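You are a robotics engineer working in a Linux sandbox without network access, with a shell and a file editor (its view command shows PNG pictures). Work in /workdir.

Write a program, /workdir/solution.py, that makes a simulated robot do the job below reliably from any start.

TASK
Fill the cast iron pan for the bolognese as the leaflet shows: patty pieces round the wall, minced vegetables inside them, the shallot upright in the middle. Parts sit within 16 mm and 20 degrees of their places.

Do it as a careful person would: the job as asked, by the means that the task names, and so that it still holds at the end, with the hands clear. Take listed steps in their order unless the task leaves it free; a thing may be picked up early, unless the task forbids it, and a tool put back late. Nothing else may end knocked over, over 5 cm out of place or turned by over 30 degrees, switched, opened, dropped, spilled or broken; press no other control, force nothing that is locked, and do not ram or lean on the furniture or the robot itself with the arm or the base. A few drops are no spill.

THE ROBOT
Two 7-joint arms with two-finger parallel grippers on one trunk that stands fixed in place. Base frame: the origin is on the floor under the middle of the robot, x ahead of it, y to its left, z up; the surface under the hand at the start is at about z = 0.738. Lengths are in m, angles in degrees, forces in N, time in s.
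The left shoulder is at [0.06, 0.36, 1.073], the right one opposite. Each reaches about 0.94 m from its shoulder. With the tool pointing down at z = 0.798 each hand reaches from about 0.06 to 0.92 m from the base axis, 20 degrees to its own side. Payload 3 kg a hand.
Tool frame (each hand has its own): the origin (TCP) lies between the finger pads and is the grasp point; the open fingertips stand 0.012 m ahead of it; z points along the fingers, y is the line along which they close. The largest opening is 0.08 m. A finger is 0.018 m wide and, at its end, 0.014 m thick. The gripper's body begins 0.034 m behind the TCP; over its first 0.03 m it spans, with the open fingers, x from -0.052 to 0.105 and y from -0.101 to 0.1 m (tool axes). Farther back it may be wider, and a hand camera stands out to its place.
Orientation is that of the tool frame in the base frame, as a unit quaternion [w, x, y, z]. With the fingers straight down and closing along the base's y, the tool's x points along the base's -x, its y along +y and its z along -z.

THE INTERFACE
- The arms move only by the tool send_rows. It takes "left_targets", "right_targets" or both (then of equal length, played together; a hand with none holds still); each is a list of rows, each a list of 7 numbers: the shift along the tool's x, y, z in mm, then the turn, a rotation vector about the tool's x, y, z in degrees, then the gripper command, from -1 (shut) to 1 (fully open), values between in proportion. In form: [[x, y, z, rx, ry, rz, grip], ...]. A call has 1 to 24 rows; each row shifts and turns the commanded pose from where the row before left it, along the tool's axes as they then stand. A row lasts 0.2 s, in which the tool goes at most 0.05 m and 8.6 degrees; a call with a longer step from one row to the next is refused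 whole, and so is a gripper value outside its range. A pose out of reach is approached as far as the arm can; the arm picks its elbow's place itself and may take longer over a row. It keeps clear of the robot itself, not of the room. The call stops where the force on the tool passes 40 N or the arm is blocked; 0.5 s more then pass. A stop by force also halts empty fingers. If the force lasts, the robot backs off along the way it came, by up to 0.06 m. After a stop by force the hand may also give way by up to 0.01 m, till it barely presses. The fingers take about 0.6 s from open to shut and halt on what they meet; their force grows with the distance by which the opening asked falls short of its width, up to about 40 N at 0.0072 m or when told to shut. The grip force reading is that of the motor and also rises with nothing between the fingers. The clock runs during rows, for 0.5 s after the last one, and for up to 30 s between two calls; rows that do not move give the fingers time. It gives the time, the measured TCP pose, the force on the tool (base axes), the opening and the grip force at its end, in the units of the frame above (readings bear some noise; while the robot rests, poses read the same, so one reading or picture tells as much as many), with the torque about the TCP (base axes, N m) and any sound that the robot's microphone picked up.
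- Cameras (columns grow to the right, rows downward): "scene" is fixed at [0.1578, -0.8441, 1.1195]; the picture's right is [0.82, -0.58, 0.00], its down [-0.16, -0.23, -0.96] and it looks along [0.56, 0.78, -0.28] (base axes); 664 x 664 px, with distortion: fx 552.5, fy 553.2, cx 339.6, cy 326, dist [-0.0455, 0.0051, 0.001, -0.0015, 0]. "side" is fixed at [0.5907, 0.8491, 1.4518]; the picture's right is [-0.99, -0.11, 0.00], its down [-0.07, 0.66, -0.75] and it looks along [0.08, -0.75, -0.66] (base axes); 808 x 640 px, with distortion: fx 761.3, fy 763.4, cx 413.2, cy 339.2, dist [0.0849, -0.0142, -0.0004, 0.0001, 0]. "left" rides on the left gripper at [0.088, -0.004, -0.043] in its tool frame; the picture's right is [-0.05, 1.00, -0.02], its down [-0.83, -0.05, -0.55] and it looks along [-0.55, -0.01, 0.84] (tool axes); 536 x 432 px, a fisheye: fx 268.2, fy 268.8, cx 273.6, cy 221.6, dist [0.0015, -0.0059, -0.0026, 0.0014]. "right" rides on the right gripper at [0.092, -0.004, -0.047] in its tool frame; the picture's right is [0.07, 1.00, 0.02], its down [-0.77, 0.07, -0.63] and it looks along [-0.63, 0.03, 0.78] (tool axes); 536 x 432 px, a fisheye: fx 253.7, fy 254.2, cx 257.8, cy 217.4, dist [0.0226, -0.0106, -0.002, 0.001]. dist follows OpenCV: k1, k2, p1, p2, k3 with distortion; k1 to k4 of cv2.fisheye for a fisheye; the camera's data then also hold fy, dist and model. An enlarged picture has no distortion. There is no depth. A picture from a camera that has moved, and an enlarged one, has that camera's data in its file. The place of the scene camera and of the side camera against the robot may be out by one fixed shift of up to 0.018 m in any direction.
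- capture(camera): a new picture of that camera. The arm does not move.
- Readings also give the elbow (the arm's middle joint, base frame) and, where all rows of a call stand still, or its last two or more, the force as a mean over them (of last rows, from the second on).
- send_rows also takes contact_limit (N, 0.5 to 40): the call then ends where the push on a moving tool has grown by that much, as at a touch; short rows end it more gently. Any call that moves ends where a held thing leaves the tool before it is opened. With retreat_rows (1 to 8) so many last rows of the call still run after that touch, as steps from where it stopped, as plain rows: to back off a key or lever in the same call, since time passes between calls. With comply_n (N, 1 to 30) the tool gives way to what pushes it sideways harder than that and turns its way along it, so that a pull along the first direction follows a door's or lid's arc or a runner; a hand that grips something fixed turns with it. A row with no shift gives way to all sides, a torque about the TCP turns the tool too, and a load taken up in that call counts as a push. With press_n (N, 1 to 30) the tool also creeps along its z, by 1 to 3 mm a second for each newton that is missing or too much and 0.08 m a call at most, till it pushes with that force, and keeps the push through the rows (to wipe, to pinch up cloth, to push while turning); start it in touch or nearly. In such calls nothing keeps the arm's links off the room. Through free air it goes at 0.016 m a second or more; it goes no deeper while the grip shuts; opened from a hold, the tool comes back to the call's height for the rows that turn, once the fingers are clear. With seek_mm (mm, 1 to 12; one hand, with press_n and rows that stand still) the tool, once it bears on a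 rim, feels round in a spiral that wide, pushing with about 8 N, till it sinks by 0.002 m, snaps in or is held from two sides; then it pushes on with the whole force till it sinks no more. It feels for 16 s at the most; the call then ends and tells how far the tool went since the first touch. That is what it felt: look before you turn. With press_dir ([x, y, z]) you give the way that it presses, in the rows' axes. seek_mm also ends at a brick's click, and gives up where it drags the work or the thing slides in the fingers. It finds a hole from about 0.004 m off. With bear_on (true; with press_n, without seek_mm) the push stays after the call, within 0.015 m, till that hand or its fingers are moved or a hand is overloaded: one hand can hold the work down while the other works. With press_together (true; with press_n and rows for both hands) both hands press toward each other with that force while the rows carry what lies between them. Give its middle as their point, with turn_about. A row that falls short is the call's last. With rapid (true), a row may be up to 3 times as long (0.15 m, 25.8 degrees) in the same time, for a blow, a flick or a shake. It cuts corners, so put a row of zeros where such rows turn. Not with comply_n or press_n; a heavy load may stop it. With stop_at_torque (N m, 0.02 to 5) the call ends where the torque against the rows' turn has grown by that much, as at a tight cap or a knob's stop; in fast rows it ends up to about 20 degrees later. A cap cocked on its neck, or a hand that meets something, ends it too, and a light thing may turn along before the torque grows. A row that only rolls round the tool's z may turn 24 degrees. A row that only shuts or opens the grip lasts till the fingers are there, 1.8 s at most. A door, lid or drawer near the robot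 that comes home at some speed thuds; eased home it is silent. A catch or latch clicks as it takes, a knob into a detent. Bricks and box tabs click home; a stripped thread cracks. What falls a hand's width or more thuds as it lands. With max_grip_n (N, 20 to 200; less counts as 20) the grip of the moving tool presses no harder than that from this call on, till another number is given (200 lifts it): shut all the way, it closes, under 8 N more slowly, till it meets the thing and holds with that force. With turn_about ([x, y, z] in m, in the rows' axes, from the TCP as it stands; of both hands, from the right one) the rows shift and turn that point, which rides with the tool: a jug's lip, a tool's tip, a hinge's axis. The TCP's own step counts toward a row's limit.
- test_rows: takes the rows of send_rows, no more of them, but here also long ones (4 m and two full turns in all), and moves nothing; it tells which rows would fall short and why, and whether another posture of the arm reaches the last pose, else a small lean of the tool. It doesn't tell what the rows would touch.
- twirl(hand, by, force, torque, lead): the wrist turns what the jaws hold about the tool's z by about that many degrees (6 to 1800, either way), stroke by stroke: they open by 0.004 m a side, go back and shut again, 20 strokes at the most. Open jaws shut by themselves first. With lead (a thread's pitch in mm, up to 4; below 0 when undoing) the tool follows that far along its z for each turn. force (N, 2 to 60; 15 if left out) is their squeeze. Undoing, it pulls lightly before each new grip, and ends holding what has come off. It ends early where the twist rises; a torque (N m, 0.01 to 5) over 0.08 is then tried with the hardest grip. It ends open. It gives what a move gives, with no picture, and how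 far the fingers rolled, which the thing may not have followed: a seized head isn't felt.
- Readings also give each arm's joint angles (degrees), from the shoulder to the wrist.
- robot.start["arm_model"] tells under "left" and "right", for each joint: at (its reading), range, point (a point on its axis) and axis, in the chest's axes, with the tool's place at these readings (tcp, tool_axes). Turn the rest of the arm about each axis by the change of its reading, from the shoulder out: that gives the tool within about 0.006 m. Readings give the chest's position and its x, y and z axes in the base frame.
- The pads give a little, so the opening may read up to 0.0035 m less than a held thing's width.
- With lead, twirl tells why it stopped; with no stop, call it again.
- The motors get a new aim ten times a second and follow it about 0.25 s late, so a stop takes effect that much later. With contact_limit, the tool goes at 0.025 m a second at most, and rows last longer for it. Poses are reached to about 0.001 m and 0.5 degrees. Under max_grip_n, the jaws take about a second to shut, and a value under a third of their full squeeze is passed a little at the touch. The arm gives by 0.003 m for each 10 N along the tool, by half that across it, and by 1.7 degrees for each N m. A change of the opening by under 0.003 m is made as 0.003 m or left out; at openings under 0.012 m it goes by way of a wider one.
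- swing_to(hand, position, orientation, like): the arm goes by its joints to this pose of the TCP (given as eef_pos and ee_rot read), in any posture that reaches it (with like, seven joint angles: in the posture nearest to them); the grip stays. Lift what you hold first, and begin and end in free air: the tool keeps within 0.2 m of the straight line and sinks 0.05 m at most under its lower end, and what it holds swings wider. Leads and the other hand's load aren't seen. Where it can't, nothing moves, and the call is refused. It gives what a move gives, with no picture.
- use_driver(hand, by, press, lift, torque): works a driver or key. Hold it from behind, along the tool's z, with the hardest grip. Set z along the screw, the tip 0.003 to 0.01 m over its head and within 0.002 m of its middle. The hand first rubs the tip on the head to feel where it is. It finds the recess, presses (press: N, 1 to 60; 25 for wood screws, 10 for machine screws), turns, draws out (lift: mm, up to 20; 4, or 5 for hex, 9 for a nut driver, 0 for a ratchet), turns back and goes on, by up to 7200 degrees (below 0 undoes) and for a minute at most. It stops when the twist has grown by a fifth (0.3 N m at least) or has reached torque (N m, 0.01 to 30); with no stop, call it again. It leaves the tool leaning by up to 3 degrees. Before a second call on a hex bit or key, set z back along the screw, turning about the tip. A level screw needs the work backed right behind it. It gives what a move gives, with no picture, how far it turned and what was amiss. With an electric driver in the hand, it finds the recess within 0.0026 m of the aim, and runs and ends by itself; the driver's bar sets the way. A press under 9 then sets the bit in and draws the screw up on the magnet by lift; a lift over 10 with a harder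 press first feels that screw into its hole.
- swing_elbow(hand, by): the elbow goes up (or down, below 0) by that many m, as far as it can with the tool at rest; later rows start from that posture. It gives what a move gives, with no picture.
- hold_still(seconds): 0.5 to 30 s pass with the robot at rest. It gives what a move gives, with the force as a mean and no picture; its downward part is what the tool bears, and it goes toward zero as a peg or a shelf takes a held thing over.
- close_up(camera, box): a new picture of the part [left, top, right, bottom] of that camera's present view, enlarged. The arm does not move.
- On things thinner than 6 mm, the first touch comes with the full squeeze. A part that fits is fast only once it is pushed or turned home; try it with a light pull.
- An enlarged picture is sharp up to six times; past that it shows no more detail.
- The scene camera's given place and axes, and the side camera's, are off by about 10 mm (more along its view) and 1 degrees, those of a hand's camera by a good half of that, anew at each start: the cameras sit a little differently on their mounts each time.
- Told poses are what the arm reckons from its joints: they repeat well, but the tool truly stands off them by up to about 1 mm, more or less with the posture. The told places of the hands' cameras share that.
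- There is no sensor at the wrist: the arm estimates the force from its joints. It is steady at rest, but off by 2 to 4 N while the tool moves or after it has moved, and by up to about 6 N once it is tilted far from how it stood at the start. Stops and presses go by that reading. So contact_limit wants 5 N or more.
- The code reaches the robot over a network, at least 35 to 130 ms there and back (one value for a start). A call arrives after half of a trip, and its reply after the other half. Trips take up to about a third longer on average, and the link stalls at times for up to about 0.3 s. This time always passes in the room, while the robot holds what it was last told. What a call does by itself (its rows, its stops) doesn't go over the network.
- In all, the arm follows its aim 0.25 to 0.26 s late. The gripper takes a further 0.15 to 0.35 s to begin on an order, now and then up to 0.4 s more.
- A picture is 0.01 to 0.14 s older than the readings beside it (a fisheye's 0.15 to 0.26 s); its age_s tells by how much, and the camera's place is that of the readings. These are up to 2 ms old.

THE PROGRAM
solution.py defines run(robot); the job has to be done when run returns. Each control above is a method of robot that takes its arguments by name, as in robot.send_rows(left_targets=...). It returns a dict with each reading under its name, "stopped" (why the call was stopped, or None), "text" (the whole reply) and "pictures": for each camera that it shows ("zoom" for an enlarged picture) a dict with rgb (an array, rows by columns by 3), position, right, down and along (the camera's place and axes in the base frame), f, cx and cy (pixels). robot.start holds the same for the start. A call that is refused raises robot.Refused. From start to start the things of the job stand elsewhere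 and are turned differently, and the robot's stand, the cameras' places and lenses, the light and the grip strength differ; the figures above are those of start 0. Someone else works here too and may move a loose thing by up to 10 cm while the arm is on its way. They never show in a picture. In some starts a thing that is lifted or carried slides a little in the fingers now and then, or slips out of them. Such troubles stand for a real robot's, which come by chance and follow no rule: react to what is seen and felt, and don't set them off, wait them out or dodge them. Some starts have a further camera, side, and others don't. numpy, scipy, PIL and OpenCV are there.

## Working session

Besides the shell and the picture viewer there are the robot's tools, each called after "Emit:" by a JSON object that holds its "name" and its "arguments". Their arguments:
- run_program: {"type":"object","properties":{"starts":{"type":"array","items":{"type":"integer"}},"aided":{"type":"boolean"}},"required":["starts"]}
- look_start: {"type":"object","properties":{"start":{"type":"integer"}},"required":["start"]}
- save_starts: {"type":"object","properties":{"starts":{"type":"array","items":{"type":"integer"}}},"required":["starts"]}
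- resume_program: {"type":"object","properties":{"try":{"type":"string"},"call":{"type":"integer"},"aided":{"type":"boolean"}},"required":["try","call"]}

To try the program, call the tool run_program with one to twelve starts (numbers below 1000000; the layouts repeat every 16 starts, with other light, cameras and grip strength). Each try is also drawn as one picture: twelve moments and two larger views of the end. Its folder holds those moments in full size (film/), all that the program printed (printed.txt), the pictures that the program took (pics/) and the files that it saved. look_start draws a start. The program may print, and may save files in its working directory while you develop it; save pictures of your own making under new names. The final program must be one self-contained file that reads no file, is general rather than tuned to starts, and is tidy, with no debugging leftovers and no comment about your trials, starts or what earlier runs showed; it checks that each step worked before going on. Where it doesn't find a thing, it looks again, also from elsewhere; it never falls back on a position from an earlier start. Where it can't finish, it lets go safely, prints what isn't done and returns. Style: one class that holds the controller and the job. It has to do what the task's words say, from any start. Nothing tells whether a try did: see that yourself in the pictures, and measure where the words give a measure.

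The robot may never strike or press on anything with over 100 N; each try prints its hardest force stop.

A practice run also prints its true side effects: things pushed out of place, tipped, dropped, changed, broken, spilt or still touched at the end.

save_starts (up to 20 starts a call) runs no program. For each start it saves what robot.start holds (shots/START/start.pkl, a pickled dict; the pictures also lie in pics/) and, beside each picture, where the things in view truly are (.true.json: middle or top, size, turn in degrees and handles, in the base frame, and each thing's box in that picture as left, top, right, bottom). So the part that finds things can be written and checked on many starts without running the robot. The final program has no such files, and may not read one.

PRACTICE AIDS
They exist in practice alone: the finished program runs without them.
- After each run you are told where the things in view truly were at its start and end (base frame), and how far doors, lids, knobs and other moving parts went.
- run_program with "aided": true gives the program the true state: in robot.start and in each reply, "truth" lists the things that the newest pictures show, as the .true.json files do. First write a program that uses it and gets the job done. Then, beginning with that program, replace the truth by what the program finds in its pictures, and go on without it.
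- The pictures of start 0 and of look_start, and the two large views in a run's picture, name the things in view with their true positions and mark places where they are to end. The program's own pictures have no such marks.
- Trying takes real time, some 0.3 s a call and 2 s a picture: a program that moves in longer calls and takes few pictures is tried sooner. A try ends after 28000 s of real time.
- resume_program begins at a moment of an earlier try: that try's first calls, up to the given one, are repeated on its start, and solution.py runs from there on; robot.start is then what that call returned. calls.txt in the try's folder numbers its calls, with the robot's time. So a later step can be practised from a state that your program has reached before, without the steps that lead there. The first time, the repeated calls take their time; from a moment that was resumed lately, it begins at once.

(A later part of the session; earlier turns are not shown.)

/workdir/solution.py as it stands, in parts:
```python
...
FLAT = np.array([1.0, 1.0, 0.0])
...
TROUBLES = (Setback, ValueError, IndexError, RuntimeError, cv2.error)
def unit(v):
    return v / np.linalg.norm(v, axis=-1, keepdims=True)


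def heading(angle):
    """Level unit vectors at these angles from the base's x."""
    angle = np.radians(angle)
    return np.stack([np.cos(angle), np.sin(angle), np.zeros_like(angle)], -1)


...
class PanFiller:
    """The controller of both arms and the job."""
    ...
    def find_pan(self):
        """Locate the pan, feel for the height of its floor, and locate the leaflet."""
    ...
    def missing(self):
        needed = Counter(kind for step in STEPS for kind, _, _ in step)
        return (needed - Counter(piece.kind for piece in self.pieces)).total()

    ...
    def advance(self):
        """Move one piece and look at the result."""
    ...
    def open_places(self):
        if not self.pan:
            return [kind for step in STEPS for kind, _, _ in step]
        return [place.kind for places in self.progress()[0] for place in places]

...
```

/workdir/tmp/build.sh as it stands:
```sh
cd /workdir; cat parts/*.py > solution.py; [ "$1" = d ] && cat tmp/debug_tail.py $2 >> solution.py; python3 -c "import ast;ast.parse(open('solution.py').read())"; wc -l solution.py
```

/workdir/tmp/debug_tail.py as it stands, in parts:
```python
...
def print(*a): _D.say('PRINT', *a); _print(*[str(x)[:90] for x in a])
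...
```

```bash
cd /workdir/tmp; cat > inj_rim.py <<'E'


def run(robot):
    job = PanFiller(robot)
    rng = np.random.default_rng(int(robot.start["pictures"]["scene"]["rgb"].sum()))
    fit, creep, first = job.fit_pan, job.creep, [True]

    def stale(view):
        pan = fit(view)
        if first[0]:
            first[0] = False
            shift = rng.uniform(0.075, 0.1) * heading(rng.choice([-90, 90]) + rng.uniform(-40, 40))
            print("stale by", shift.round(3), "true", pan.middle.round(3))
            pan.middle = pan.middle + shift
        return pan

    def told(hand, *args):
        short = creep(hand, *args)
        print("  creep", round(short, 4), np.round(job.pose(hand)[0], 3), job.state[f"{hand}_force"],
              (job.state["stopped"] or "")[:90])
        return short

    job.fit_pan, job.creep = stale, told
    for _ in range(3):
        try:
            job.find_pan()
            break
        except TROUBLES as setback:
            print("Trying again:", setback)
    print("pan", job.pan.middle.round(3), "table", round(job.table, 4))
    down, once = job.set_down, [True]

    def off(hand, pose):
        if once[0]:
            once[0] = False
            out = unit((pose[0] - job.pan.middle) * FLAT)
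            pose = (pose[0] + rng.uniform(0.03, 0.045) * out, pose[1])
        down(hand, pose)

    job.set_down = off
    for _ in range(2):
        try:
            job.advance()
        except TROUBLES as setback:
            print("Trying again:", setback)
            job.setbacks, job.unfound, job.fresh = job.setbacks + 1, 0, []
    print("open", len(job.open_places()), "missing", job.missing())
E
cd ..; cat parts/*.py tmp/inj_rim.py > solution.py
```

```text
(no output)
```

Emit:
{"name": "run_program", "arguments": {"starts": [9015,315,9010], "aided": true}}

```text
start 9015: the program ran to its end; ended at 297 s after 188 calls; force stops 0; side effects: none; picture: runs/045_start9015/film.png
truly, at the start (base frame, m): cast iron pan middle [0.632, -0.036, 0.772], turned -92.0 degrees; patty piece middle [0.442, -0.429, 0.765], turned 124.0 degrees; patty piece middle [0.547, 0.417, 0.765], turned -58.0 degrees; patty piece middle [0.701, -0.404, 0.765], turned -176.0 degrees; patty piece middle [0.636, 0.398, 0.765], turned -89.0 degrees; patty piece middle [0.552, -0.289, 0.765], turned 161.0 degrees; patty piece middle [0.625, 0.355, 0.765], turned 6.0 degrees; patty piece middle [0.666, -0.326, 0.765], turned 76.0 degrees; patty piece middle [0.605, 0.206, 0.765], turned -134.0 degrees; patty piece middle [0.539, -0.227, 0.765], turned -17.0 degrees; patty piece middle [0.523, 0.306, 0.765], turned -65.0 degrees; minced carrot portion middle [0.789, -0.328, 0.764], turned 99.0 degrees; minced celery portion middle [0.578, -0.363, 0.764], turned 177.0 degrees; minced onion portion middle [0.569, -0.448, 0.764], turned 5.0 degrees; minced carrot portion middle [0.735, 0.436, 0.755], turned -17.0 degrees; minced celery portion middle [0.826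, 0.363, 0.764], turned -141.0 degrees
truly, at the end (base frame, m): cast iron pan middle [0.632, -0.036, 0.772], turned -92.0 degrees; patty piece middle [0.442, -0.429, 0.765], turned 124.0 degrees; patty piece middle [0.691, 0.036, 0.761], turned -169.0 degrees; patty piece middle [0.701, -0.404, 0.765], turned -176.0 degrees; patty piece middle [0.634, 0.395, 0.765], turned -95.0 degrees; patty piece middle [0.552, -0.289, 0.765], turned 161.0 degrees; patty piece middle [0.625, 0.355, 0.765], turned 6.0 degrees; patty piece middle [0.666, -0.326, 0.765], turned 76.0 degrees; patty piece middle [0.605, 0.206, 0.765], turned -134.0 degrees; patty piece middle [0.539, -0.227, 0.765], turned -17.0 degrees; patty piece middle [0.523, 0.306, 0.765], turned -65.0 degrees; minced carrot portion middle [0.789, -0.328, 0.764], turned 99.0 degrees; minced celery portion middle [0.578, -0.363, 0.764], turned 177.0 degrees; minced onion portion middle [0.569, -0.448, 0.764], turned 5.0 degrees; minced carrot portion middle [0.735, 0.436, 0.755], turned -17.0 degrees; minced celery portion middle [0.826, 0.363, 0.764], turned -141.0 degrees
stale by [ 0.01  -0.081  0.   ] true [ 0.634 -0.036  0.   ]
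  creep 0.032 [ 0.645 -0.116  0.81 ] [-0.4, -0.3, 0.7] stopped in row 10 (right hand): the force on the tool changed by as much as was asked; the
  creep 0.0819 [ 0.645 -0.116  0.81 ] [-0.4, 0.0, 1.3] stopped in row 4 (right hand): the force on the tool changed by as much as was asked; the 
  creep 0.0817 [ 0.645 -0.116  0.81 ] [-0.5, 0.2, 2.2] stopped in row 4 (right hand): the force on the tool changed by as much as was asked; the 
Trying again: the pan has moved while its floor was felt
  creep 0.0009 [ 0.634 -0.035  0.778] [-0.4, -0.6, 1.2] 
  creep 0.0341 [ 0.634 -0.034  0.762] [-0.9, 0.3, 2.3] stopped in row 20 (right hand): the force on the tool changed by as much as was asked; the
  creep 0.0341 [ 0.634 -0.034  0.762] [0.4, 0.6, 1.5] stopped in row 6 (right hand): the force on the tool changed by as much as was asked; the 
pan [ 0.633 -0.037  0.   ] table 0.7446
  creep 0.0006 [0.636 0.4   0.775] [1.2, 1.7, 3.2] 
  creep 0.0394 [0.713 0.063 0.81 ] [-0.8, 0.5, 3.5] stopped in row 7 (left hand): the force on the tool changed by as much as was asked; the c
  creep 0.0007 [0.637 0.399 0.776] [-1.7, 1.6, 5.2] 
Trying again: something lies under the piece
  creep 0.0007 [0.548 0.419 0.774] [-1.0, 1.7, 5.3] 
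  creep 0.0003 [0.69  0.036 0.771] [-1.1, 2.6, 4.7] 
open 16 missing 0

start 315: the program ran to its end; ended at 328 s after 193 calls; force stops 0; side effects: none; picture: runs/045_start315/film.png
truly, at the start (base frame, m): cast iron pan middle [0.704, -0.046, 0.763], turned -71.0 degrees; patty piece middle [0.766, -0.484, 0.755], turned 138.0 degrees; patty piece middle [0.561, 0.408, 0.755], turned 169.0 degrees; patty piece middle [0.613, -0.373, 0.755], turned 142.0 degrees; patty piece middle [0.56, 0.296, 0.755], turned 169.0 degrees; patty piece middle [0.655, -0.447, 0.755], turned 144.0 degrees; patty piece middle [0.6, 0.174, 0.755], turned 6.0 degrees; patty piece middle [0.838, -0.46, 0.755], turned 154.0 degrees; patty piece middle [0.529, 0.178, 0.755], turned -136.0 degrees; patty piece middle [0.708, -0.301, 0.755], turned -164.0 degrees; patty piece middle [0.68, 0.394, 0.755], turned -14.0 degrees; minced carrot portion middle [0.871, -0.349, 0.754], turned -58.0 degrees; minced celery portion middle [0.854, -0.277, 0.754], turned 164.0 degrees; minced onion portion middle [0.758, 0.385, 0.754], turned -108.0 degrees; minced carrot portion middle [0.711, 0.163, 0.754], turned 179.0 degrees; minced celery portion middle [0.889, -0.436, 0.754], turned -117.0 degrees
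truly, at the end (base frame, m): cast iron pan middle [0.704, -0.046, 0.763], turned -71.0 degrees; patty piece middle [0.766, -0.484, 0.755], turned 138.0 degrees; patty piece middle [0.735, 0.053, 0.751], turned 139.0 degrees; patty piece middle [0.613, -0.373, 0.755], turned 142.0 degrees; patty piece middle [0.56, 0.296, 0.755], turned 169.0 degrees; patty piece middle [0.655, -0.447, 0.755], turned 144.0 degrees; patty piece middle [0.6, 0.174, 0.755], turned 6.0 degrees; patty piece middle [0.838, -0.46, 0.755], turned 154.0 degrees; patty piece middle [0.529, 0.178, 0.755], turned -136.0 degrees; patty piece middle [0.708, -0.301, 0.755], turned -164.0 degrees; patty piece middle [0.68, 0.393, 0.755], turned -20.0 degrees; minced carrot portion middle [0.871, -0.349, 0.754], turned -58.0 degrees; minced celery portion middle [0.854, -0.277, 0.754], turned 164.0 degrees; minced onion portion middle [0.758, 0.385, 0.754], turned -108.0 degrees; minced carrot portion middle [0.711, 0.163, 0.754], turned 179.0 degrees; minced celery portion middle [0.889, -0.436, 0.754], turned -117.0 degrees
stale by [ 0.04  -0.087  0.   ] true [ 0.703 -0.048  0.   ]
  creep 0.0241 [ 0.744 -0.135  0.802] [0.0, -0.7, 1.3] stopped in row 12 (right hand): the force on the tool changed by as much as was asked; the
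  creep 0.0741 [ 0.743 -0.135  0.802] [-1.5, -0.7, 1.8] stopped in row 4 (right hand): the force on the tool changed by as much as was asked; the 
  creep 0.0739 [ 0.743 -0.135  0.802] [-1.2, -0.8, -0.1] stopped in row 5 (right hand): the force on the tool changed by as much as was asked; the 
Trying again: the pan has moved while its floor was felt
  creep 0.0007 [ 0.703 -0.048  0.778] [0.3, 0.4, -0.7] 
  creep 0.0223 [ 0.704 -0.047  0.75 ] [-1.0, -1.5, -1.0] stopped in row 9 (right hand): the force on the tool changed by as much as was asked; the 
  creep 0.0223 [ 0.703 -0.048  0.75 ] [-1.0, -0.5, -1.3] stopped in row 4 (right hand): the force on the tool changed by as much as was asked; the 
pan [ 0.705 -0.048  0.   ] table 0.7328
  creep 0.001 [0.679 0.395 0.764] [-0.4, 1.0, -0.9] 
  creep 0.043 [0.747 0.088 0.803] [0.2, -0.4, -0.1] stopped in row 6 (left hand): the force on the tool changed by as much as was asked; the c
  creep 0.0008 [0.68  0.395 0.764] [-0.7, 0.7, -1.5] 
Trying again: something lies under the piece
  creep 0.0013 [0.564 0.406 0.764] [0.2, 2.4, 0.1] 
  creep 0.0003 [0.735 0.049 0.764] [1.2, 1.0, -1.5] 
open 16 missing 0

start 9010: the program ran to its end; ended at 288 s after 178 calls; force stops 0; side effects: none; picture: runs/045_start9010/film.png
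truly, at the start (base frame, m): cast iron pan middle [0.642, -0.071, 0.762], turned -97.0 degrees; patty piece middle [0.563, -0.398, 0.753], turned 102.0 degrees; patty piece middle [0.555, 0.332, 0.753], turned 130.0 degrees; patty piece middle [0.657, -0.368, 0.753], turned -13.0 degrees; patty piece middle [0.495, 0.253, 0.753], turned -152.0 degrees; patty piece middle [0.495, -0.397, 0.753], turned 127.0 degrees; patty piece middle [0.49, 0.305, 0.753], turned 52.0 degrees; patty piece middle [0.712, -0.516, 0.753], turned 31.0 degrees; patty piece middle [0.629, 0.147, 0.753], turned -44.0 degrees; patty piece middle [0.715, -0.471, 0.753], turned 92.0 degrees; patty piece middle [0.544, 0.231, 0.753], turned 117.0 degrees; minced carrot portion middle [0.719, -0.405, 0.752], turned -18.0 degrees; minced celery portion middle [0.565, -0.492, 0.752], turned 58.0 degrees; minced onion portion middle [0.761, 0.342, 0.752], turned 65.0 degrees; minced carrot portion middle [0.612, -0.431, 0.752], turned -17.0 degrees; minced celery portion middle [0.699, 0.352, 0.752], turned -9.0 degrees
truly, at the end (base frame, m): cast iron pan middle [0.642, -0.071, 0.762], turned -97.0 degrees; patty piece middle [0.563, -0.398, 0.753], turned 102.0 degrees; patty piece middle [0.554, 0.324, 0.753], turned 132.0 degrees; patty piece middle [0.657, -0.368, 0.753], turned -13.0 degrees; patty piece middle [0.495, 0.253, 0.753], turned -152.0 degrees; patty piece middle [0.495, -0.397, 0.753], turned 127.0 degrees; patty piece middle [0.49, 0.305, 0.753], turned 52.0 degrees; patty piece middle [0.712, -0.516, 0.753], turned 31.0 degrees; patty piece middle [0.629, 0.147, 0.753], turned -44.0 degrees; patty piece middle [0.715, -0.471, 0.753], turned 92.0 degrees; patty piece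 middle [0.713, 0.005, 0.749], turned 47.0 degrees; minced carrot portion middle [0.719, -0.405, 0.752], turned -18.0 degrees; minced celery portion middle [0.565, -0.492, 0.752], turned 58.0 degrees; minced onion portion middle [0.761, 0.342, 0.752], turned 65.0 degrees; minced carrot portion middle [0.612, -0.431, 0.752], turned -17.0 degrees; minced celery portion middle [0.699, 0.352, 0.752], turned -9.0 degrees
stale by [-0.041  0.09   0.   ] true [ 0.639 -0.072  0.   ]
  creep 0.0245 [0.598 0.018 0.802] [0.1, -1.7, 0.6] stopped in row 11 (right hand): the force on the tool changed by as much as was asked; the
  creep 0.0742 [0.598 0.018 0.802] [0.1, -1.8, 0.4] stopped in row 4 (right hand): the force on the tool changed by as much as was asked; the 
  creep 0.0742 [0.598 0.018 0.802] [0.8, -0.5, 0.1] stopped in row 4 (right hand): the force on the tool changed by as much as was asked; the 
Trying again: the pan has moved while its floor was felt
  creep 0.0004 [ 0.639 -0.072  0.778] [0.1, 0.1, 1.3] 
  creep 0.0211 [ 0.639 -0.072  0.749] [1.6, -1.4, -0.4] stopped in row 9 (right hand): the force on the tool changed by as much as was asked; the 
  creep 0.0211 [ 0.639 -0.072  0.749] [1.0, -0.1, -0.5] stopped in row 5 (right hand): the force on the tool changed by as much as was asked; the 
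pan [ 0.641 -0.072  0.   ] table 0.7316
  creep 0.0005 [0.554 0.331 0.763] [1.8, -0.5, -2.9] 
  creep 0.0468 [0.738 0.032 0.806] [2.9, -1.9, -4.0] stopped in row 6 (left hand): the force on the tool changed by as much as was asked; the c
  creep 0.0012 [0.555 0.331 0.764] [2.6, -1.9, -2.7] 
Trying again: something lies under the piece
  creep 0.0005 [0.543 0.23  0.763] [0.9, -1.2, -0.5] 
  creep 0.0012 [0.711 0.003 0.764] [0.3, -2.1, -1.3] 
open 16 missing 0
```

```bash
cd /workdir; sh tmp/build.sh; awk 'length>100' solution.py | wc -l; grep -c "truth\|pickle\|stale" solution.py; tail -3 solution.py; md5sum solution.py
```

```text
1452 solution.py
0
0

def run(robot):
    PanFiller(robot).run()
e8a85cba985483a0319c31120707fe17  solution.py
```

Emit:
{"name": "run_program", "arguments": {"starts": [12000,12001,12002,12003,12004,12005,12006,12007,12008,12009,12010,12011]}}

```text
start 12000: the program ran to its end; ended at 1119 s after 704 calls; force stops 0; side effects: none; picture: runs/046_start12000/film.png
truly, at the start (base frame, m): cast iron pan middle [0.706, 0.001, 0.768], turned -88.0 degrees; patty piece middle [0.675, -0.286, 0.76], turned 136.0 degrees; patty piece middle [0.632, 0.412, 0.755], turned -105.0 degrees; patty piece middle [0.55, -0.252, 0.76], turned -131.0 degrees; patty piece middle [0.641, 0.331, 0.76], turned 45.0 degrees; patty piece middle [0.822, -0.355, 0.76], turned 150.0 degrees; patty piece middle [0.624, 0.263, 0.76], turned -9.0 degrees; patty piece middle [0.783, -0.475, 0.75], turned -161.0 degrees; patty piece middle [0.739, 0.45, 0.76], turned 69.0 degrees; patty piece middle [0.681, -0.412, 0.76], turned -92.0 degrees; patty piece middle [0.731, 0.291, 0.76], turned -134.0 degrees; minced carrot portion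 middle [0.684, -0.233, 0.759], turned -32.0 degrees; minced celery portion middle [0.915, 0.314, 0.759], turned -111.0 degrees; minced onion portion middle [0.607, -0.419, 0.759], turned -66.0 degrees; minced carrot portion middle [0.923, 0.416, 0.754], turned 1.0 degrees; minced celery portion middle [0.838, 0.167, 0.753], turned 89.0 degrees
truly, at the end (base frame, m): cast iron pan middle [0.706, 0.001, 0.768], turned -88.0 degrees; patty piece middle [0.767, -0.087, 0.755], turned 155.0 degrees; patty piece middle [0.608, 0.03, 0.755], turned -124.0 degrees; patty piece middle [0.648, -0.089, 0.755], turned -102.0 degrees; patty piece middle [0.706, 0.101, 0.755], turned 24.0 degrees; patty piece middle [0.707, -0.104, 0.755], turned 140.0 degrees; patty piece middle [0.805, 0.03, 0.755], turned -70.0 degrees; patty piece middle [0.805, -0.032, 0.755], turned -110.0 degrees; patty piece middle [0.645, 0.079, 0.755], turned 28.0 degrees; patty piece middle [0.608, -0.035, 0.755], turned -54.0 degrees; patty piece middle [0.766, 0.085, 0.755], turned -154.0 degrees; minced carrot portion middle [0.708, -0.047, 0.754], turned -24.0 degrees; minced celery portion middle [0.666, 0.022, 0.754], turned 10.0 degrees; minced onion portion middle [0.668, -0.025, 0.754], turned -26.0 degrees; minced carrot portion middle [0.707, 0.045, 0.754], turned 20.0 degrees; minced celery portion middle [0.748, -0.025, 0.754], turned 7.0 degrees
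The pan is filled.

start 12001: the program ran to its end; ended at 1188 s after 693 calls; force stops 0; side effects: none; picture: runs/046_start12001/film.png
truly, at the start (base frame, m): cast iron pan middle [0.658, -0.194, 0.777], turned -94.0 degrees; patty piece middle [0.525, -0.611, 0.768], turned 64.0 degrees; patty piece middle [0.565, 0.025, 0.768], turned -136.0 degrees; patty piece middle [0.64, -0.555, 0.768], turned 100.0 degrees; patty piece middle [0.527, 0.109, 0.768], turned -143.0 degrees; patty piece middle [0.672, -0.646, 0.768], turned 25.0 degrees; patty piece middle [0.648, 0.088, 0.768], turned -171.0 degrees; patty piece middle [0.777, -0.621, 0.768], turned 51.0 degrees; patty piece middle [0.642, 0.161, 0.768], turned -108.0 degrees; patty piece middle [0.639, -0.444, 0.768], turned -126.0 degrees; patty piece middle [0.628, 0.239, 0.768], turned 72.0 degrees; minced carrot portion middle [0.821, -0.487, 0.767], turned -32.0 degrees; minced celery portion middle [0.727, 0.067, 0.767], turned 15.0 degrees; minced onion portion middle [0.808, -0.546, 0.767], turned -22.0 degrees; minced carrot portion middle [0.746, -0.542, 0.767], turned 46.0 degrees; minced celery portion middle [0.861, 0.128, 0.757], turned -175.0 degrees
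truly, at the end (base frame, m): cast iron pan middle [0.658, -0.194, 0.777], turned -94.0 degrees; patty piece middle [0.73, -0.112, 0.763], turned -10.0 degrees; patty piece middle [0.668, -0.085, 0.763], turned -137.0 degrees; patty piece middle [0.716, -0.283, 0.763], turned 121.0 degrees; patty piece middle [0.561, -0.152, 0.763], turned -163.0 degrees; patty piece middle [0.758, -0.231, 0.763], turned 75.0 degrees; patty piece middle [0.594, -0.273, 0.763], turned 128.0 degrees; patty piece middle [0.653, -0.298, 0.763], turned 61.0 degrees; patty piece middle [0.603, -0.102, 0.763], turned -127.0 degrees; patty piece middle [0.759, -0.167, 0.763], turned -146.0 degrees; patty piece middle [0.56, -0.215, 0.763], turned 43.0 degrees; minced carrot portion middle [0.663, -0.146, 0.762], turned -21.0 degrees; minced celery portion middle [0.62, -0.166, 0.762], turned -5.0 degrees; minced onion portion middle [0.702, -0.173, 0.762], turned 15.0 degrees; minced carrot portion middle [0.657, -0.241, 0.762], turned 75.0 degrees; minced celery portion middle [0.698, -0.218, 0.762], turned -175.0 degrees
The pan is filled.

start 12002: the program ran to its end; ended at 1112 s after 696 calls; force stops 0; side effects: none; picture: runs/046_start12002/film.png
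truly, at the start (base frame, m): cast iron pan middle [0.642, -0.071, 0.762], turned -97.0 degrees; patty piece middle [0.563, -0.398, 0.753], turned 102.0 degrees; patty piece middle [0.555, 0.332, 0.753], turned 130.0 degrees; patty piece middle [0.657, -0.368, 0.753], turned -13.0 degrees; patty piece middle [0.495, 0.253, 0.753], turned -152.0 degrees; patty piece middle [0.495, -0.397, 0.753], turned 127.0 degrees; patty piece middle [0.49, 0.305, 0.753], turned 52.0 degrees; patty piece middle [0.712, -0.516, 0.753], turned 31.0 degrees; patty piece middle [0.629, 0.147, 0.753], turned -44.0 degrees; patty piece middle [0.715, -0.471, 0.753], turned 92.0 degrees; patty piece middle [0.544, 0.231, 0.753], turned 117.0 degrees; minced carrot portion middle [0.719, -0.405, 0.752], turned -18.0 degrees; minced celery portion middle [0.565, -0.492, 0.752], turned 58.0 degrees; minced onion portion middle [0.761, 0.342, 0.752], turned 65.0 degrees; minced carrot portion middle [0.612, -0.431, 0.752], turned -17.0 degrees; minced celery portion middle [0.699, 0.352, 0.752], turned -9.0 degrees
truly, at the end (base frame, m): cast iron pan middle [0.642, -0.071, 0.762], turned -97.0 degrees; patty piece middle [0.743, -0.052, 0.749], turned -22.0 degrees; patty piece middle [0.546, -0.029, 0.749], turned 87.0 degrees; patty piece middle [0.629, -0.174, 0.749], turned 6.0 degrees; patty piece middle [0.539, -0.091, 0.749], turned 177.0 degrees; patty piece middle [0.689, -0.158, 0.749], turned -163.0 degrees; patty piece middle [0.714, 0.003, 0.749], turned 10.0 degrees; patty piece middle [0.573, -0.145, 0.749], turned 60.0 degrees; patty piece middle [0.651, 0.03, 0.749], turned -54.0 degrees; patty piece middle [0.735, -0.115, 0.749], turned 123.0 degrees; patty piece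 middle [0.591, 0.021, 0.749], turned 107.0 degrees; minced carrot portion middle [0.648, -0.026, 0.748], turned 12.0 degrees; minced celery portion middle [0.679, -0.099, 0.748], turned 88.0 degrees; minced onion portion middle [0.684, -0.054, 0.748], turned 35.0 degrees; minced carrot portion middle [0.639, -0.119, 0.748], turned 34.0 degrees; minced celery portion middle [0.604, -0.043, 0.748], turned -39.0 degrees
The pan is filled.

start 12003: the program ran to its end; ended at 1281 s after 762 calls; force stops 0; side effects: none; picture: runs/046_start12003/film.png
truly, at the start (base frame, m): cast iron pan middle [0.739, -0.146, 0.761], turned -72.0 degrees; patty piece middle [0.632, -0.492, 0.754], turned 66.0 degrees; patty piece middle [0.524, 0.265, 0.754], turned 94.0 degrees; patty piece middle [0.711, -0.587, 0.754], turned -117.0 degrees; patty piece middle [0.556, 0.127, 0.754], turned 108.0 degrees; patty piece middle [0.905, -0.491, 0.754], turned 128.0 degrees; patty piece middle [0.55, 0.022, 0.749], turned -157.0 degrees; patty piece middle [0.718, -0.501, 0.754], turned -160.0 degrees; patty piece middle [0.668, 0.27, 0.754], turned -86.0 degrees; patty piece middle [0.637, -0.446, 0.754], turned -112.0 degrees; patty piece middle [0.664, 0.089, 0.754], turned -55.0 degrees; minced carrot portion middle [0.786, 0.214, 0.753], turned 33.0 degrees; minced celery portion middle [0.844, -0.461, 0.753], turned 28.0 degrees; minced onion portion middle [0.738, -0.35, 0.748], turned -93.0 degrees; minced carrot portion middle [0.718, 0.271, 0.753], turned -180.0 degrees; minced celery portion middle [0.793, -0.539, 0.753], turned 21.0 degrees
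truly, at the end (base frame, m): cast iron pan middle [0.739, -0.146, 0.761], turned -72.0 degrees; patty piece middle [0.771, -0.241, 0.749], turned 96.0 degrees; patty piece middle [0.821, -0.205, 0.749], turned 55.0 degrees; patty piece middle [0.77, -0.055, 0.749], turned -77.0 degrees; patty piece middle [0.707, -0.053, 0.749], turned -161.0 degrees; patty piece middle [0.815, -0.09, 0.749], turned 157.0 degrees; patty piece middle [0.71, -0.243, 0.749], turned 180.0 degrees; patty piece middle [0.661, -0.206, 0.749], turned -141.0 degrees; patty piece middle [0.659, -0.09, 0.749], turned -116.0 degrees; patty piece middle [0.841, -0.147, 0.749], turned -19.0 degrees; patty piece middle [0.64, -0.149, 0.749], turned -75.0 degrees; minced carrot portion middle [0.755, -0.188, 0.748], turned -8.0 degrees; minced celery portion middle [0.696, -0.138, 0.748], turned 158.0 degrees; minced onion portion middle [0.709, -0.181, 0.748], turned 18.0 degrees; minced carrot portion middle [0.726, -0.105, 0.748], turned 109.0 degrees; minced celery portion middle [0.782, -0.155, 0.748], turned 51.0 degrees
Trying again: the fingers did not get down beside the patty
The pan is filled.

start 12004: the program ran to its end; ended at 1110 s after 681 calls; force stops 0; side effects: none; picture: runs/046_start12004/film.png
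truly, at the start (base frame, m): cast iron pan middle [0.684, 0.041, 0.773], turned -81.0 degrees; patty piece middle [0.561, -0.186, 0.767], turned 86.0 degrees; patty piece middle [0.606, 0.418, 0.767], turned 78.0 degrees; patty piece middle [0.608, -0.412, 0.767], turned 63.0 degrees; patty piece middle [0.588, 0.373, 0.767], turned -98.0 degrees; patty piece middle [0.887, -0.255, 0.756], turned -60.0 degrees; patty piece middle [0.639, 0.264, 0.767], turned 22.0 degrees; patty piece middle [0.66, -0.408, 0.767], turned -82.0 degrees; patty piece middle [0.673, 0.379, 0.767], turned -81.0 degrees; patty piece middle [0.787, -0.308, 0.767], turned 176.0 degrees; patty piece middle [0.661, 0.456, 0.767], turned 3.0 degrees; minced carrot portion middle [0.76, -0.375, 0.766], turned -129.0 degrees; minced celery portion middle [0.788, -0.243, 0.766], turned 105.0 degrees; minced onion portion middle [0.8, 0.286, 0.766], turned 96.0 degrees; minced carrot portion middle [0.839, 0.523, 0.766], turned -97.0 degrees; minced celery portion middle [0.781, -0.173, 0.766], turned 41.0 degrees
truly, at the end (base frame, m): cast iron pan middle [0.684, 0.041, 0.773], turned -81.0 degrees; patty piece middle [0.591, 0.054, 0.761], turned 76.0 degrees; patty piece middle [0.728, 0.123, 0.761], turned -21.0 degrees; patty piece middle [0.749, -0.028, 0.761], turned 143.0 degrees; patty piece middle [0.777, 0.024, 0.761], turned 42.0 degrees; patty piece middle [0.638, -0.047, 0.761], turned 169.0 degrees; patty piece middle [0.668, 0.133, 0.761], turned 13.0 degrees; patty piece middle [0.598, -0.003, 0.761], turned -41.0 degrees; patty piece middle [0.766, 0.081, 0.761], turned -101.0 degrees; patty piece middle [0.697, -0.054, 0.761], turned -164.0 degrees; patty piece middle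 [0.619, 0.107, 0.761], turned -28.0 degrees; minced carrot portion middle [0.688, -0.002, 0.76], turned -99.0 degrees; minced celery portion middle [0.643, 0.056, 0.76], turned 135.0 degrees; minced onion portion middle [0.649, 0.013, 0.76], turned 65.0 degrees; minced carrot portion middle [0.676, 0.081, 0.76], turned -107.0 degrees; minced celery portion middle [0.724, 0.023, 0.76], turned 62.0 degrees
The pan is filled.

start 12005: the program ran to its end; ended at 1138 s after 705 calls; force stops 0; side effects: none; picture: runs/046_start12005/film.png
truly, at the start (base frame, m): cast iron pan middle [0.669, -0.013, 0.766], turned -83.0 degrees; patty piece middle [0.847, -0.302, 0.759], turned -84.0 degrees; patty piece middle [0.535, 0.372, 0.759], turned -62.0 degrees; patty piece middle [0.704, -0.41, 0.759], turned 122.0 degrees; patty piece middle [0.514, 0.278, 0.759], turned -54.0 degrees; patty piece middle [0.656, -0.374, 0.759], turned 44.0 degrees; patty piece middle [0.554, 0.208, 0.759], turned -61.0 degrees; patty piece middle [0.615, -0.41, 0.759], turned -37.0 degrees; patty piece middle [0.647, 0.386, 0.759], turned 20.0 degrees; patty piece middle [0.891, -0.368, 0.759], turned 172.0 degrees; patty piece middle [0.639, 0.204, 0.759], turned -118.0 degrees; minced carrot portion middle [0.743, 0.426, 0.758], turned 3.0 degrees; minced celery portion middle [0.703, -0.332, 0.758], turned 83.0 degrees; minced onion portion middle [0.727, -0.225, 0.758], turned -59.0 degrees; minced carrot portion middle [0.8, 0.415, 0.758], turned 105.0 degrees; minced celery portion middle [0.789, 0.234, 0.758], turned 174.0 degrees
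truly, at the end (base frame, m): cast iron pan middle [0.669, -0.013, 0.766], turned -83.0 degrees; patty piece middle [0.765, -0.033, 0.754], turned -63.0 degrees; patty piece middle [0.757, 0.027, 0.754], turned 169.0 degrees; patty piece middle [0.733, -0.085, 0.754], turned 152.0 degrees; patty piece middle [0.571, 0.003, 0.754], turned -74.0 degrees; patty piece middle [0.622, -0.1, 0.754], turned 63.0 degrees; patty piece middle [0.658, 0.081, 0.754], turned -143.0 degrees; patty piece middle [0.583, -0.056, 0.754], turned 2.0 degrees; patty piece middle [0.603, 0.057, 0.754], turned -10.0 degrees; patty piece middle [0.682, -0.11, 0.754], turned 132.0 degrees; patty piece middle [0.714, 0.07, 0.754], turned -129.0 degrees; minced carrot portion middle [0.662, 0.029, 0.753], turned -27.0 degrees; minced celery portion middle [0.708, -0.032, 0.753], turned 112.0 degrees; minced onion portion middle [0.703, 0.012, 0.753], turned -88.0 degrees; minced carrot portion middle [0.674, -0.057, 0.753], turned 75.0 degrees; minced celery portion middle [0.629, 0.001, 0.753], turned 145.0 degrees
The pan is filled.

start 12006: the program ran to its end; ended at 1225 s after 741 calls; force stops 0; side effects: none; picture: runs/046_start12006/film.png
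truly, at the start (base frame, m): cast iron pan middle [0.687, -0.111, 0.772], turned -77.0 degrees; patty piece middle [0.599, -0.327, 0.763], turned 64.0 degrees; patty piece middle [0.698, 0.135, 0.763], turned 95.0 degrees; patty piece middle [0.65, -0.365, 0.763], turned -151.0 degrees; patty piece middle [0.654, 0.278, 0.763], turned 42.0 degrees; patty piece middle [0.638, -0.424, 0.763], turned 40.0 degrees; patty piece middle [0.597, 0.179, 0.763], turned 131.0 degrees; patty piece middle [0.79, -0.557, 0.763], turned 83.0 degrees; patty piece middle [0.739, 0.306, 0.763], turned 163.0 degrees; patty piece middle [0.696, -0.424, 0.763], turned -84.0 degrees; patty piece middle [0.765, 0.163, 0.763], turned 80.0 degrees; minced carrot portion middle [0.813, -0.469, 0.762], turned -166.0 degrees; minced celery portion middle [0.672, -0.543, 0.762], turned -46.0 degrees; minced onion portion middle [0.628, -0.545, 0.762], turned 56.0 degrees; minced carrot portion middle [0.924, 0.185, 0.752], turned -17.0 degrees; minced celery portion middle [0.816, 0.325, 0.762], turned 54.0 degrees
truly, at the end (base frame, m): cast iron pan middle [0.687, -0.111, 0.772], turned -77.0 degrees; patty piece middle [0.643, -0.208, 0.759], turned 73.0 degrees; patty piece middle [0.585, -0.102, 0.759], turned 65.0 degrees; patty piece middle [0.794, -0.122, 0.759], turned -110.0 degrees; patty piece middle [0.613, -0.044, 0.759], turned 11.0 degrees; patty piece middle [0.765, -0.18, 0.759], turned 98.0 degrees; patty piece middle [0.665, -0.005, 0.759], turned 121.0 degrees; patty piece middle [0.711, -0.214, 0.759], turned 103.0 degrees; patty piece middle [0.731, -0.014, 0.759], turned 144.0 degrees; patty piece middle [0.595, -0.166, 0.759], turned -53.0 degrees; patty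 piece middle [0.78, -0.058, 0.759], turned 60.0 degrees; minced carrot portion middle [0.697, -0.157, 0.758], turned -136.0 degrees; minced celery portion middle [0.732, -0.127, 0.758], turned -5.0 degrees; minced onion portion middle [0.655, -0.146, 0.758], turned 95.0 degrees; minced carrot portion middle [0.677, -0.065, 0.758], turned -16.0 degrees; minced celery portion middle [0.642, -0.098, 0.758], turned 14.0 degrees
The pan is filled.

start 12007: the program ran to its end; ended at 1270 s after 857 calls; force stops 0; side effects: none; picture: runs/046_start12007/film.png
truly, at the start (base frame, m): cast iron pan middle [0.632, -0.037, 0.772], turned -92.0 degrees; patty piece middle [0.442, -0.429, 0.765], turned 124.0 degrees; patty piece middle [0.547, 0.417, 0.765], turned -58.0 degrees; patty piece middle [0.701, -0.404, 0.765], turned -176.0 degrees; patty piece middle [0.636, 0.398, 0.765], turned -89.0 degrees; patty piece middle [0.552, -0.289, 0.765], turned 161.0 degrees; patty piece middle [0.625, 0.355, 0.765], turned 6.0 degrees; patty piece middle [0.666, -0.326, 0.765], turned 76.0 degrees; patty piece middle [0.605, 0.206, 0.765], turned -134.0 degrees; patty piece middle [0.539, -0.227, 0.765], turned -17.0 degrees; patty piece middle [0.523, 0.306, 0.765], turned -65.0 degrees; minced carrot portion middle [0.789, -0.328, 0.764], turned 99.0 degrees; minced celery portion middle [0.577, -0.363, 0.764], turned 177.0 degrees; minced onion portion middle [0.569, -0.448, 0.764], turned 5.0 degrees; minced carrot portion middle [0.735, 0.436, 0.755], turned -17.0 degrees; minced celery portion middle [0.826, 0.363, 0.764], turned -141.0 degrees
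truly, at the end (base frame, m): cast iron pan middle [0.632, -0.037, 0.772], turned -92.0 degrees; patty piece middle [0.542, -0.061, 0.761], turned 165.0 degrees; patty piece middle [0.579, 0.041, 0.761], turned -107.0 degrees; patty piece middle [0.573, -0.111, 0.761], turned -145.0 degrees; patty piece middle [0.688, 0.038, 0.761], turned -110.0 degrees; patty piece middle [0.719, -0.07, 0.761], turned -99.0 degrees; patty piece middle [0.635, 0.056, 0.761], turned -25.0 degrees; patty piece middle [0.681, -0.112, 0.761], turned 85.0 degrees; patty piece middle [0.542, -0.006, 0.761], turned -154.0 degrees; patty piece middle [0.628, -0.131, 0.761], turned 4.0 degrees; patty piece middle [0.72, -0.012, 0.761], turned -175.0 degrees; minced carrot portion middle [0.631, -0.077, 0.76], turned 169.0 degrees; minced celery portion middle [0.666, -0.059, 0.76], turned -123.0 degrees; minced onion portion middle [0.593, -0.058, 0.76], turned 45.0 degrees; minced carrot portion middle [0.631, 0.004, 0.76], turned -78.0 degrees; minced celery portion middle [0.595, -0.014, 0.76], turned 179.0 degrees
The pan is filled.

start 12008: the program ran to its end; ended at 1139 s after 712 calls; force stops 0; side effects: none; picture: runs/046_start12008/film.png
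truly, at the start (base frame, m): cast iron pan middle [0.683, -0.066, 0.769], turned -84.0 degrees; patty piece middle [0.543, -0.299, 0.761], turned 41.0 degrees; patty piece middle [0.655, 0.384, 0.761], turned -82.0 degrees; patty piece middle [0.504, -0.483, 0.761], turned -59.0 degrees; patty piece middle [0.679, 0.254, 0.761], turned -69.0 degrees; patty piece middle [0.6, -0.442, 0.761], turned -104.0 degrees; patty piece middle [0.616, 0.182, 0.761], turned -139.0 degrees; patty piece middle [0.589, -0.495, 0.761], turned -90.0 degrees; patty piece middle [0.752, 0.282, 0.761], turned 67.0 degrees; patty piece middle [0.733, -0.525, 0.761], turned 87.0 degrees; patty piece middle [0.707, 0.194, 0.761], turned 61.0 degrees; minced carrot portion middle [0.515, -0.332, 0.76], turned -32.0 degrees; minced celery portion middle [0.614, -0.362, 0.76], turned -178.0 degrees; minced onion portion middle [0.826, -0.397, 0.75], turned 14.0 degrees; minced carrot portion middle [0.862, 0.162, 0.76], turned -157.0 degrees; minced celery portion middle [0.848, 0.314, 0.76], turned 22.0 degrees
truly, at the end (base frame, m): cast iron pan middle [0.683, -0.066, 0.769], turned -84.0 degrees; patty piece middle [0.751, -0.142, 0.756], turned 120.0 degrees; patty piece middle [0.674, 0.036, 0.756], turned -113.0 degrees; patty piece middle [0.631, -0.154, 0.756], turned -10.0 degrees; patty piece middle [0.735, 0.022, 0.756], turned -89.0 degrees; patty piece middle [0.696, -0.17, 0.756], turned -53.0 degrees; patty piece middle [0.585, -0.041, 0.756], turned 171.0 degrees; patty piece middle [0.784, -0.087, 0.756], turned 9.0 degrees; patty piece middle [0.616, 0.009, 0.756], turned 47.0 degrees; patty piece middle [0.591, -0.107, 0.756], turned 126.0 degrees; patty piece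 middle [0.778, -0.024, 0.756], turned 31.0 degrees; minced carrot portion middle [0.687, -0.111, 0.755], turned 19.0 degrees; minced celery portion middle [0.73, -0.081, 0.755], turned -158.0 degrees; minced onion portion middle [0.645, -0.093, 0.755], turned -26.0 degrees; minced carrot portion middle [0.681, -0.016, 0.755], turned -83.0 degrees; minced celery portion middle [0.642, -0.046, 0.755], turned -8.0 degrees
The pan is filled.

start 12009: the program ran to its end; ended at 1174 s after 759 calls; force stops 0; side effects: none; picture: runs/046_start12009/film.png
truly, at the start (base frame, m): cast iron pan middle [0.724, -0.046, 0.771], turned -81.0 degrees; patty piece middle [0.67, -0.263, 0.764], turned -126.0 degrees; patty piece middle [0.669, 0.296, 0.764], turned 53.0 degrees; patty piece middle [0.848, -0.383, 0.764], turned 163.0 degrees; patty piece middle [0.551, 0.259, 0.764], turned 93.0 degrees; patty piece middle [0.662, -0.472, 0.764], turned 155.0 degrees; patty piece middle [0.662, 0.155, 0.764], turned 111.0 degrees; patty piece middle [0.778, -0.281, 0.764], turned 142.0 degrees; patty piece middle [0.559, 0.141, 0.764], turned 114.0 degrees; patty piece middle [0.673, -0.377, 0.764], turned -35.0 degrees; patty piece middle [0.635, 0.395, 0.764], turned 159.0 degrees; minced carrot portion middle [0.759, -0.483, 0.763], turned 93.0 degrees; minced celery portion middle [0.919, -0.257, 0.763], turned -79.0 degrees; minced onion portion middle [0.854, -0.455, 0.763], turned 8.0 degrees; minced carrot portion middle [0.751, 0.455, 0.753], turned -5.0 degrees; minced celery portion middle [0.794, 0.175, 0.763], turned 142.0 degrees
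truly, at the end (base frame, m): cast iron pan middle [0.724, -0.046, 0.771], turned -81.0 degrees; patty piece middle [0.822, -0.065, 0.759], turned 134.0 degrees; patty piece middle [0.656, 0.021, 0.759], turned 23.0 degrees; patty piece middle [0.635, -0.092, 0.759], turned 33.0 degrees; patty piece middle [0.628, -0.032, 0.759], turned 63.0 degrees; patty piece middle [0.678, -0.135, 0.759], turned -174.0 degrees; patty piece middle [0.812, -0.006, 0.759], turned -129.0 degrees; patty piece middle [0.738, -0.145, 0.759], turned 153.0 degrees; patty piece middle [0.71, 0.053, 0.759], turned 134.0 degrees; patty piece middle [0.795, -0.122, 0.759], turned -15.0 degrees; patty piece middle [0.771, 0.041, 0.759], turned 139.0 degrees; minced carrot portion middle [0.726, -0.094, 0.758], turned 121.0 degrees; minced celery portion middle [0.761, -0.065, 0.758], turned -78.0 degrees; minced onion portion middle [0.687, -0.076, 0.758], turned -61.0 degrees; minced carrot portion middle [0.716, -0.005, 0.758], turned -35.0 degrees; minced celery portion middle [0.683, -0.031, 0.758], turned 112.0 degrees
The pan is filled.

start 12010: the program ran to its end; ended at 1088 s after 687 calls; force stops 0; side effects: none; picture: runs/046_start12010/film.png
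truly, at the start (base frame, m): cast iron pan middle [0.684, -0.076, 0.772], turned -89.0 degrees; patty piece middle [0.685, -0.378, 0.764], turned 12.0 degrees; patty piece middle [0.62, 0.344, 0.764], turned 147.0 degrees; patty piece middle [0.469, -0.41, 0.764], turned -129.0 degrees; patty piece middle [0.713, 0.144, 0.764], turned -58.0 degrees; patty piece middle [0.623, -0.3, 0.764], turned -48.0 degrees; patty piece middle [0.616, 0.134, 0.764], turned 122.0 degrees; patty piece middle [0.553, -0.492, 0.764], turned -107.0 degrees; patty piece middle [0.588, 0.165, 0.764], turned 117.0 degrees; patty piece middle [0.529, -0.311, 0.764], turned 56.0 degrees; patty piece middle [0.687, 0.357, 0.764], turned -94.0 degrees; minced carrot portion middle [0.854, 0.145, 0.763], turned -35.0 degrees; minced celery portion middle [0.737, -0.456, 0.763], turned -61.0 degrees; minced onion portion middle [0.756, 0.246, 0.763], turned -10.0 degrees; minced carrot portion middle [0.687, -0.467, 0.763], turned -34.0 degrees; minced celery portion middle [0.864, 0.317, 0.763], turned 1.0 degrees
truly, at the end (base frame, m): cast iron pan middle [0.684, -0.076, 0.772], turned -89.0 degrees; patty piece middle [0.778, -0.105, 0.76], turned 31.0 degrees; patty piece middle [0.739, 0.006, 0.76], turned 87.0 degrees; patty piece middle [0.59, -0.11, 0.76], turned -87.0 degrees; patty piece middle [0.623, 0.002, 0.76], turned -58.0 degrees; patty piece middle [0.684, -0.177, 0.76], turned -16.0 degrees; patty piece middle [0.59, -0.048, 0.76], turned 103.0 degrees; patty piece middle [0.744, -0.156, 0.76], turned 12.0 degrees; patty piece middle [0.683, 0.025, 0.76], turned 97.0 degrees; patty piece middle [0.629, -0.158, 0.76], turned 66.0 degrees; patty piece middle [0.773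, -0.045, 0.76], turned -145.0 degrees; minced carrot portion middle [0.684, -0.032, 0.759], turned -35.0 degrees; minced celery portion middle [0.721, -0.098, 0.759], turned -23.0 degrees; minced onion portion middle [0.72, -0.054, 0.759], turned -30.0 degrees; minced carrot portion middle [0.684, -0.121, 0.759], turned 16.0 degrees; minced celery portion middle [0.645, -0.056, 0.759], turned 90.0 degrees
The pan is filled.

start 12011: the program ran to its end; ended at 1211 s after 756 calls; force stops 0; side effects: none; picture: runs/046_start12011/film.png
truly, at the start (base frame, m): cast iron pan middle [0.704, -0.046, 0.763], turned -71.0 degrees; patty piece middle [0.766, -0.484, 0.755], turned 138.0 degrees; patty piece middle [0.561, 0.408, 0.755], turned 169.0 degrees; patty piece middle [0.613, -0.373, 0.755], turned 142.0 degrees; patty piece middle [0.56, 0.296, 0.755], turned 169.0 degrees; patty piece middle [0.655, -0.447, 0.755], turned 144.0 degrees; patty piece middle [0.6, 0.174, 0.755], turned 6.0 degrees; patty piece middle [0.838, -0.46, 0.755], turned 154.0 degrees; patty piece middle [0.529, 0.178, 0.755], turned -136.0 degrees; patty piece middle [0.708, -0.301, 0.755], turned -164.0 degrees; patty piece middle [0.68, 0.394, 0.755], turned -14.0 degrees; minced carrot portion middle [0.871, -0.349, 0.754], turned -58.0 degrees; minced celery portion middle [0.854, -0.277, 0.754], turned 164.0 degrees; minced onion portion middle [0.758, 0.385, 0.754], turned -108.0 degrees; minced carrot portion middle [0.711, 0.163, 0.754], turned 179.0 degrees; minced celery portion middle [0.889, -0.436, 0.754], turned -117.0 degrees
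truly, at the end (base frame, m): cast iron pan middle [0.704, -0.046, 0.763], turned -71.0 degrees; patty piece middle [0.737, -0.141, 0.751], turned 168.0 degrees; patty piece middle [0.786, 0.017, 0.751], turned 98.0 degrees; patty piece middle [0.623, -0.109, 0.751], turned 174.0 degrees; patty piece middle [0.619, 0.01, 0.751], turned 136.0 degrees; patty piece middle [0.786, -0.103, 0.751], turned 174.0 degrees; patty piece middle [0.599, -0.049, 0.751], turned -3.0 degrees; patty piece middle [0.805, -0.045, 0.751], turned 124.0 degrees; patty piece middle [0.67, 0.048, 0.751], turned -145.0 degrees; patty piece middle [0.676, -0.144, 0.751], turned -144.0 degrees; patty piece middle [0.732, 0.053, 0.751], turned -35.0 degrees; minced carrot portion middle [0.719, -0.089, 0.75], turned -85.0 degrees; minced celery portion middle [0.661, -0.038, 0.75], turned -136.0 degrees; minced onion portion middle [0.734, -0.013, 0.75], turned -135.0 degrees; minced carrot portion middle [0.688, -0.002, 0.75], turned 180.0 degrees; minced celery portion middle [0.749, -0.055, 0.75], turned -117.0 degrees
Trying again: the carrot is no longer where it was seen
The pan is filled.
```

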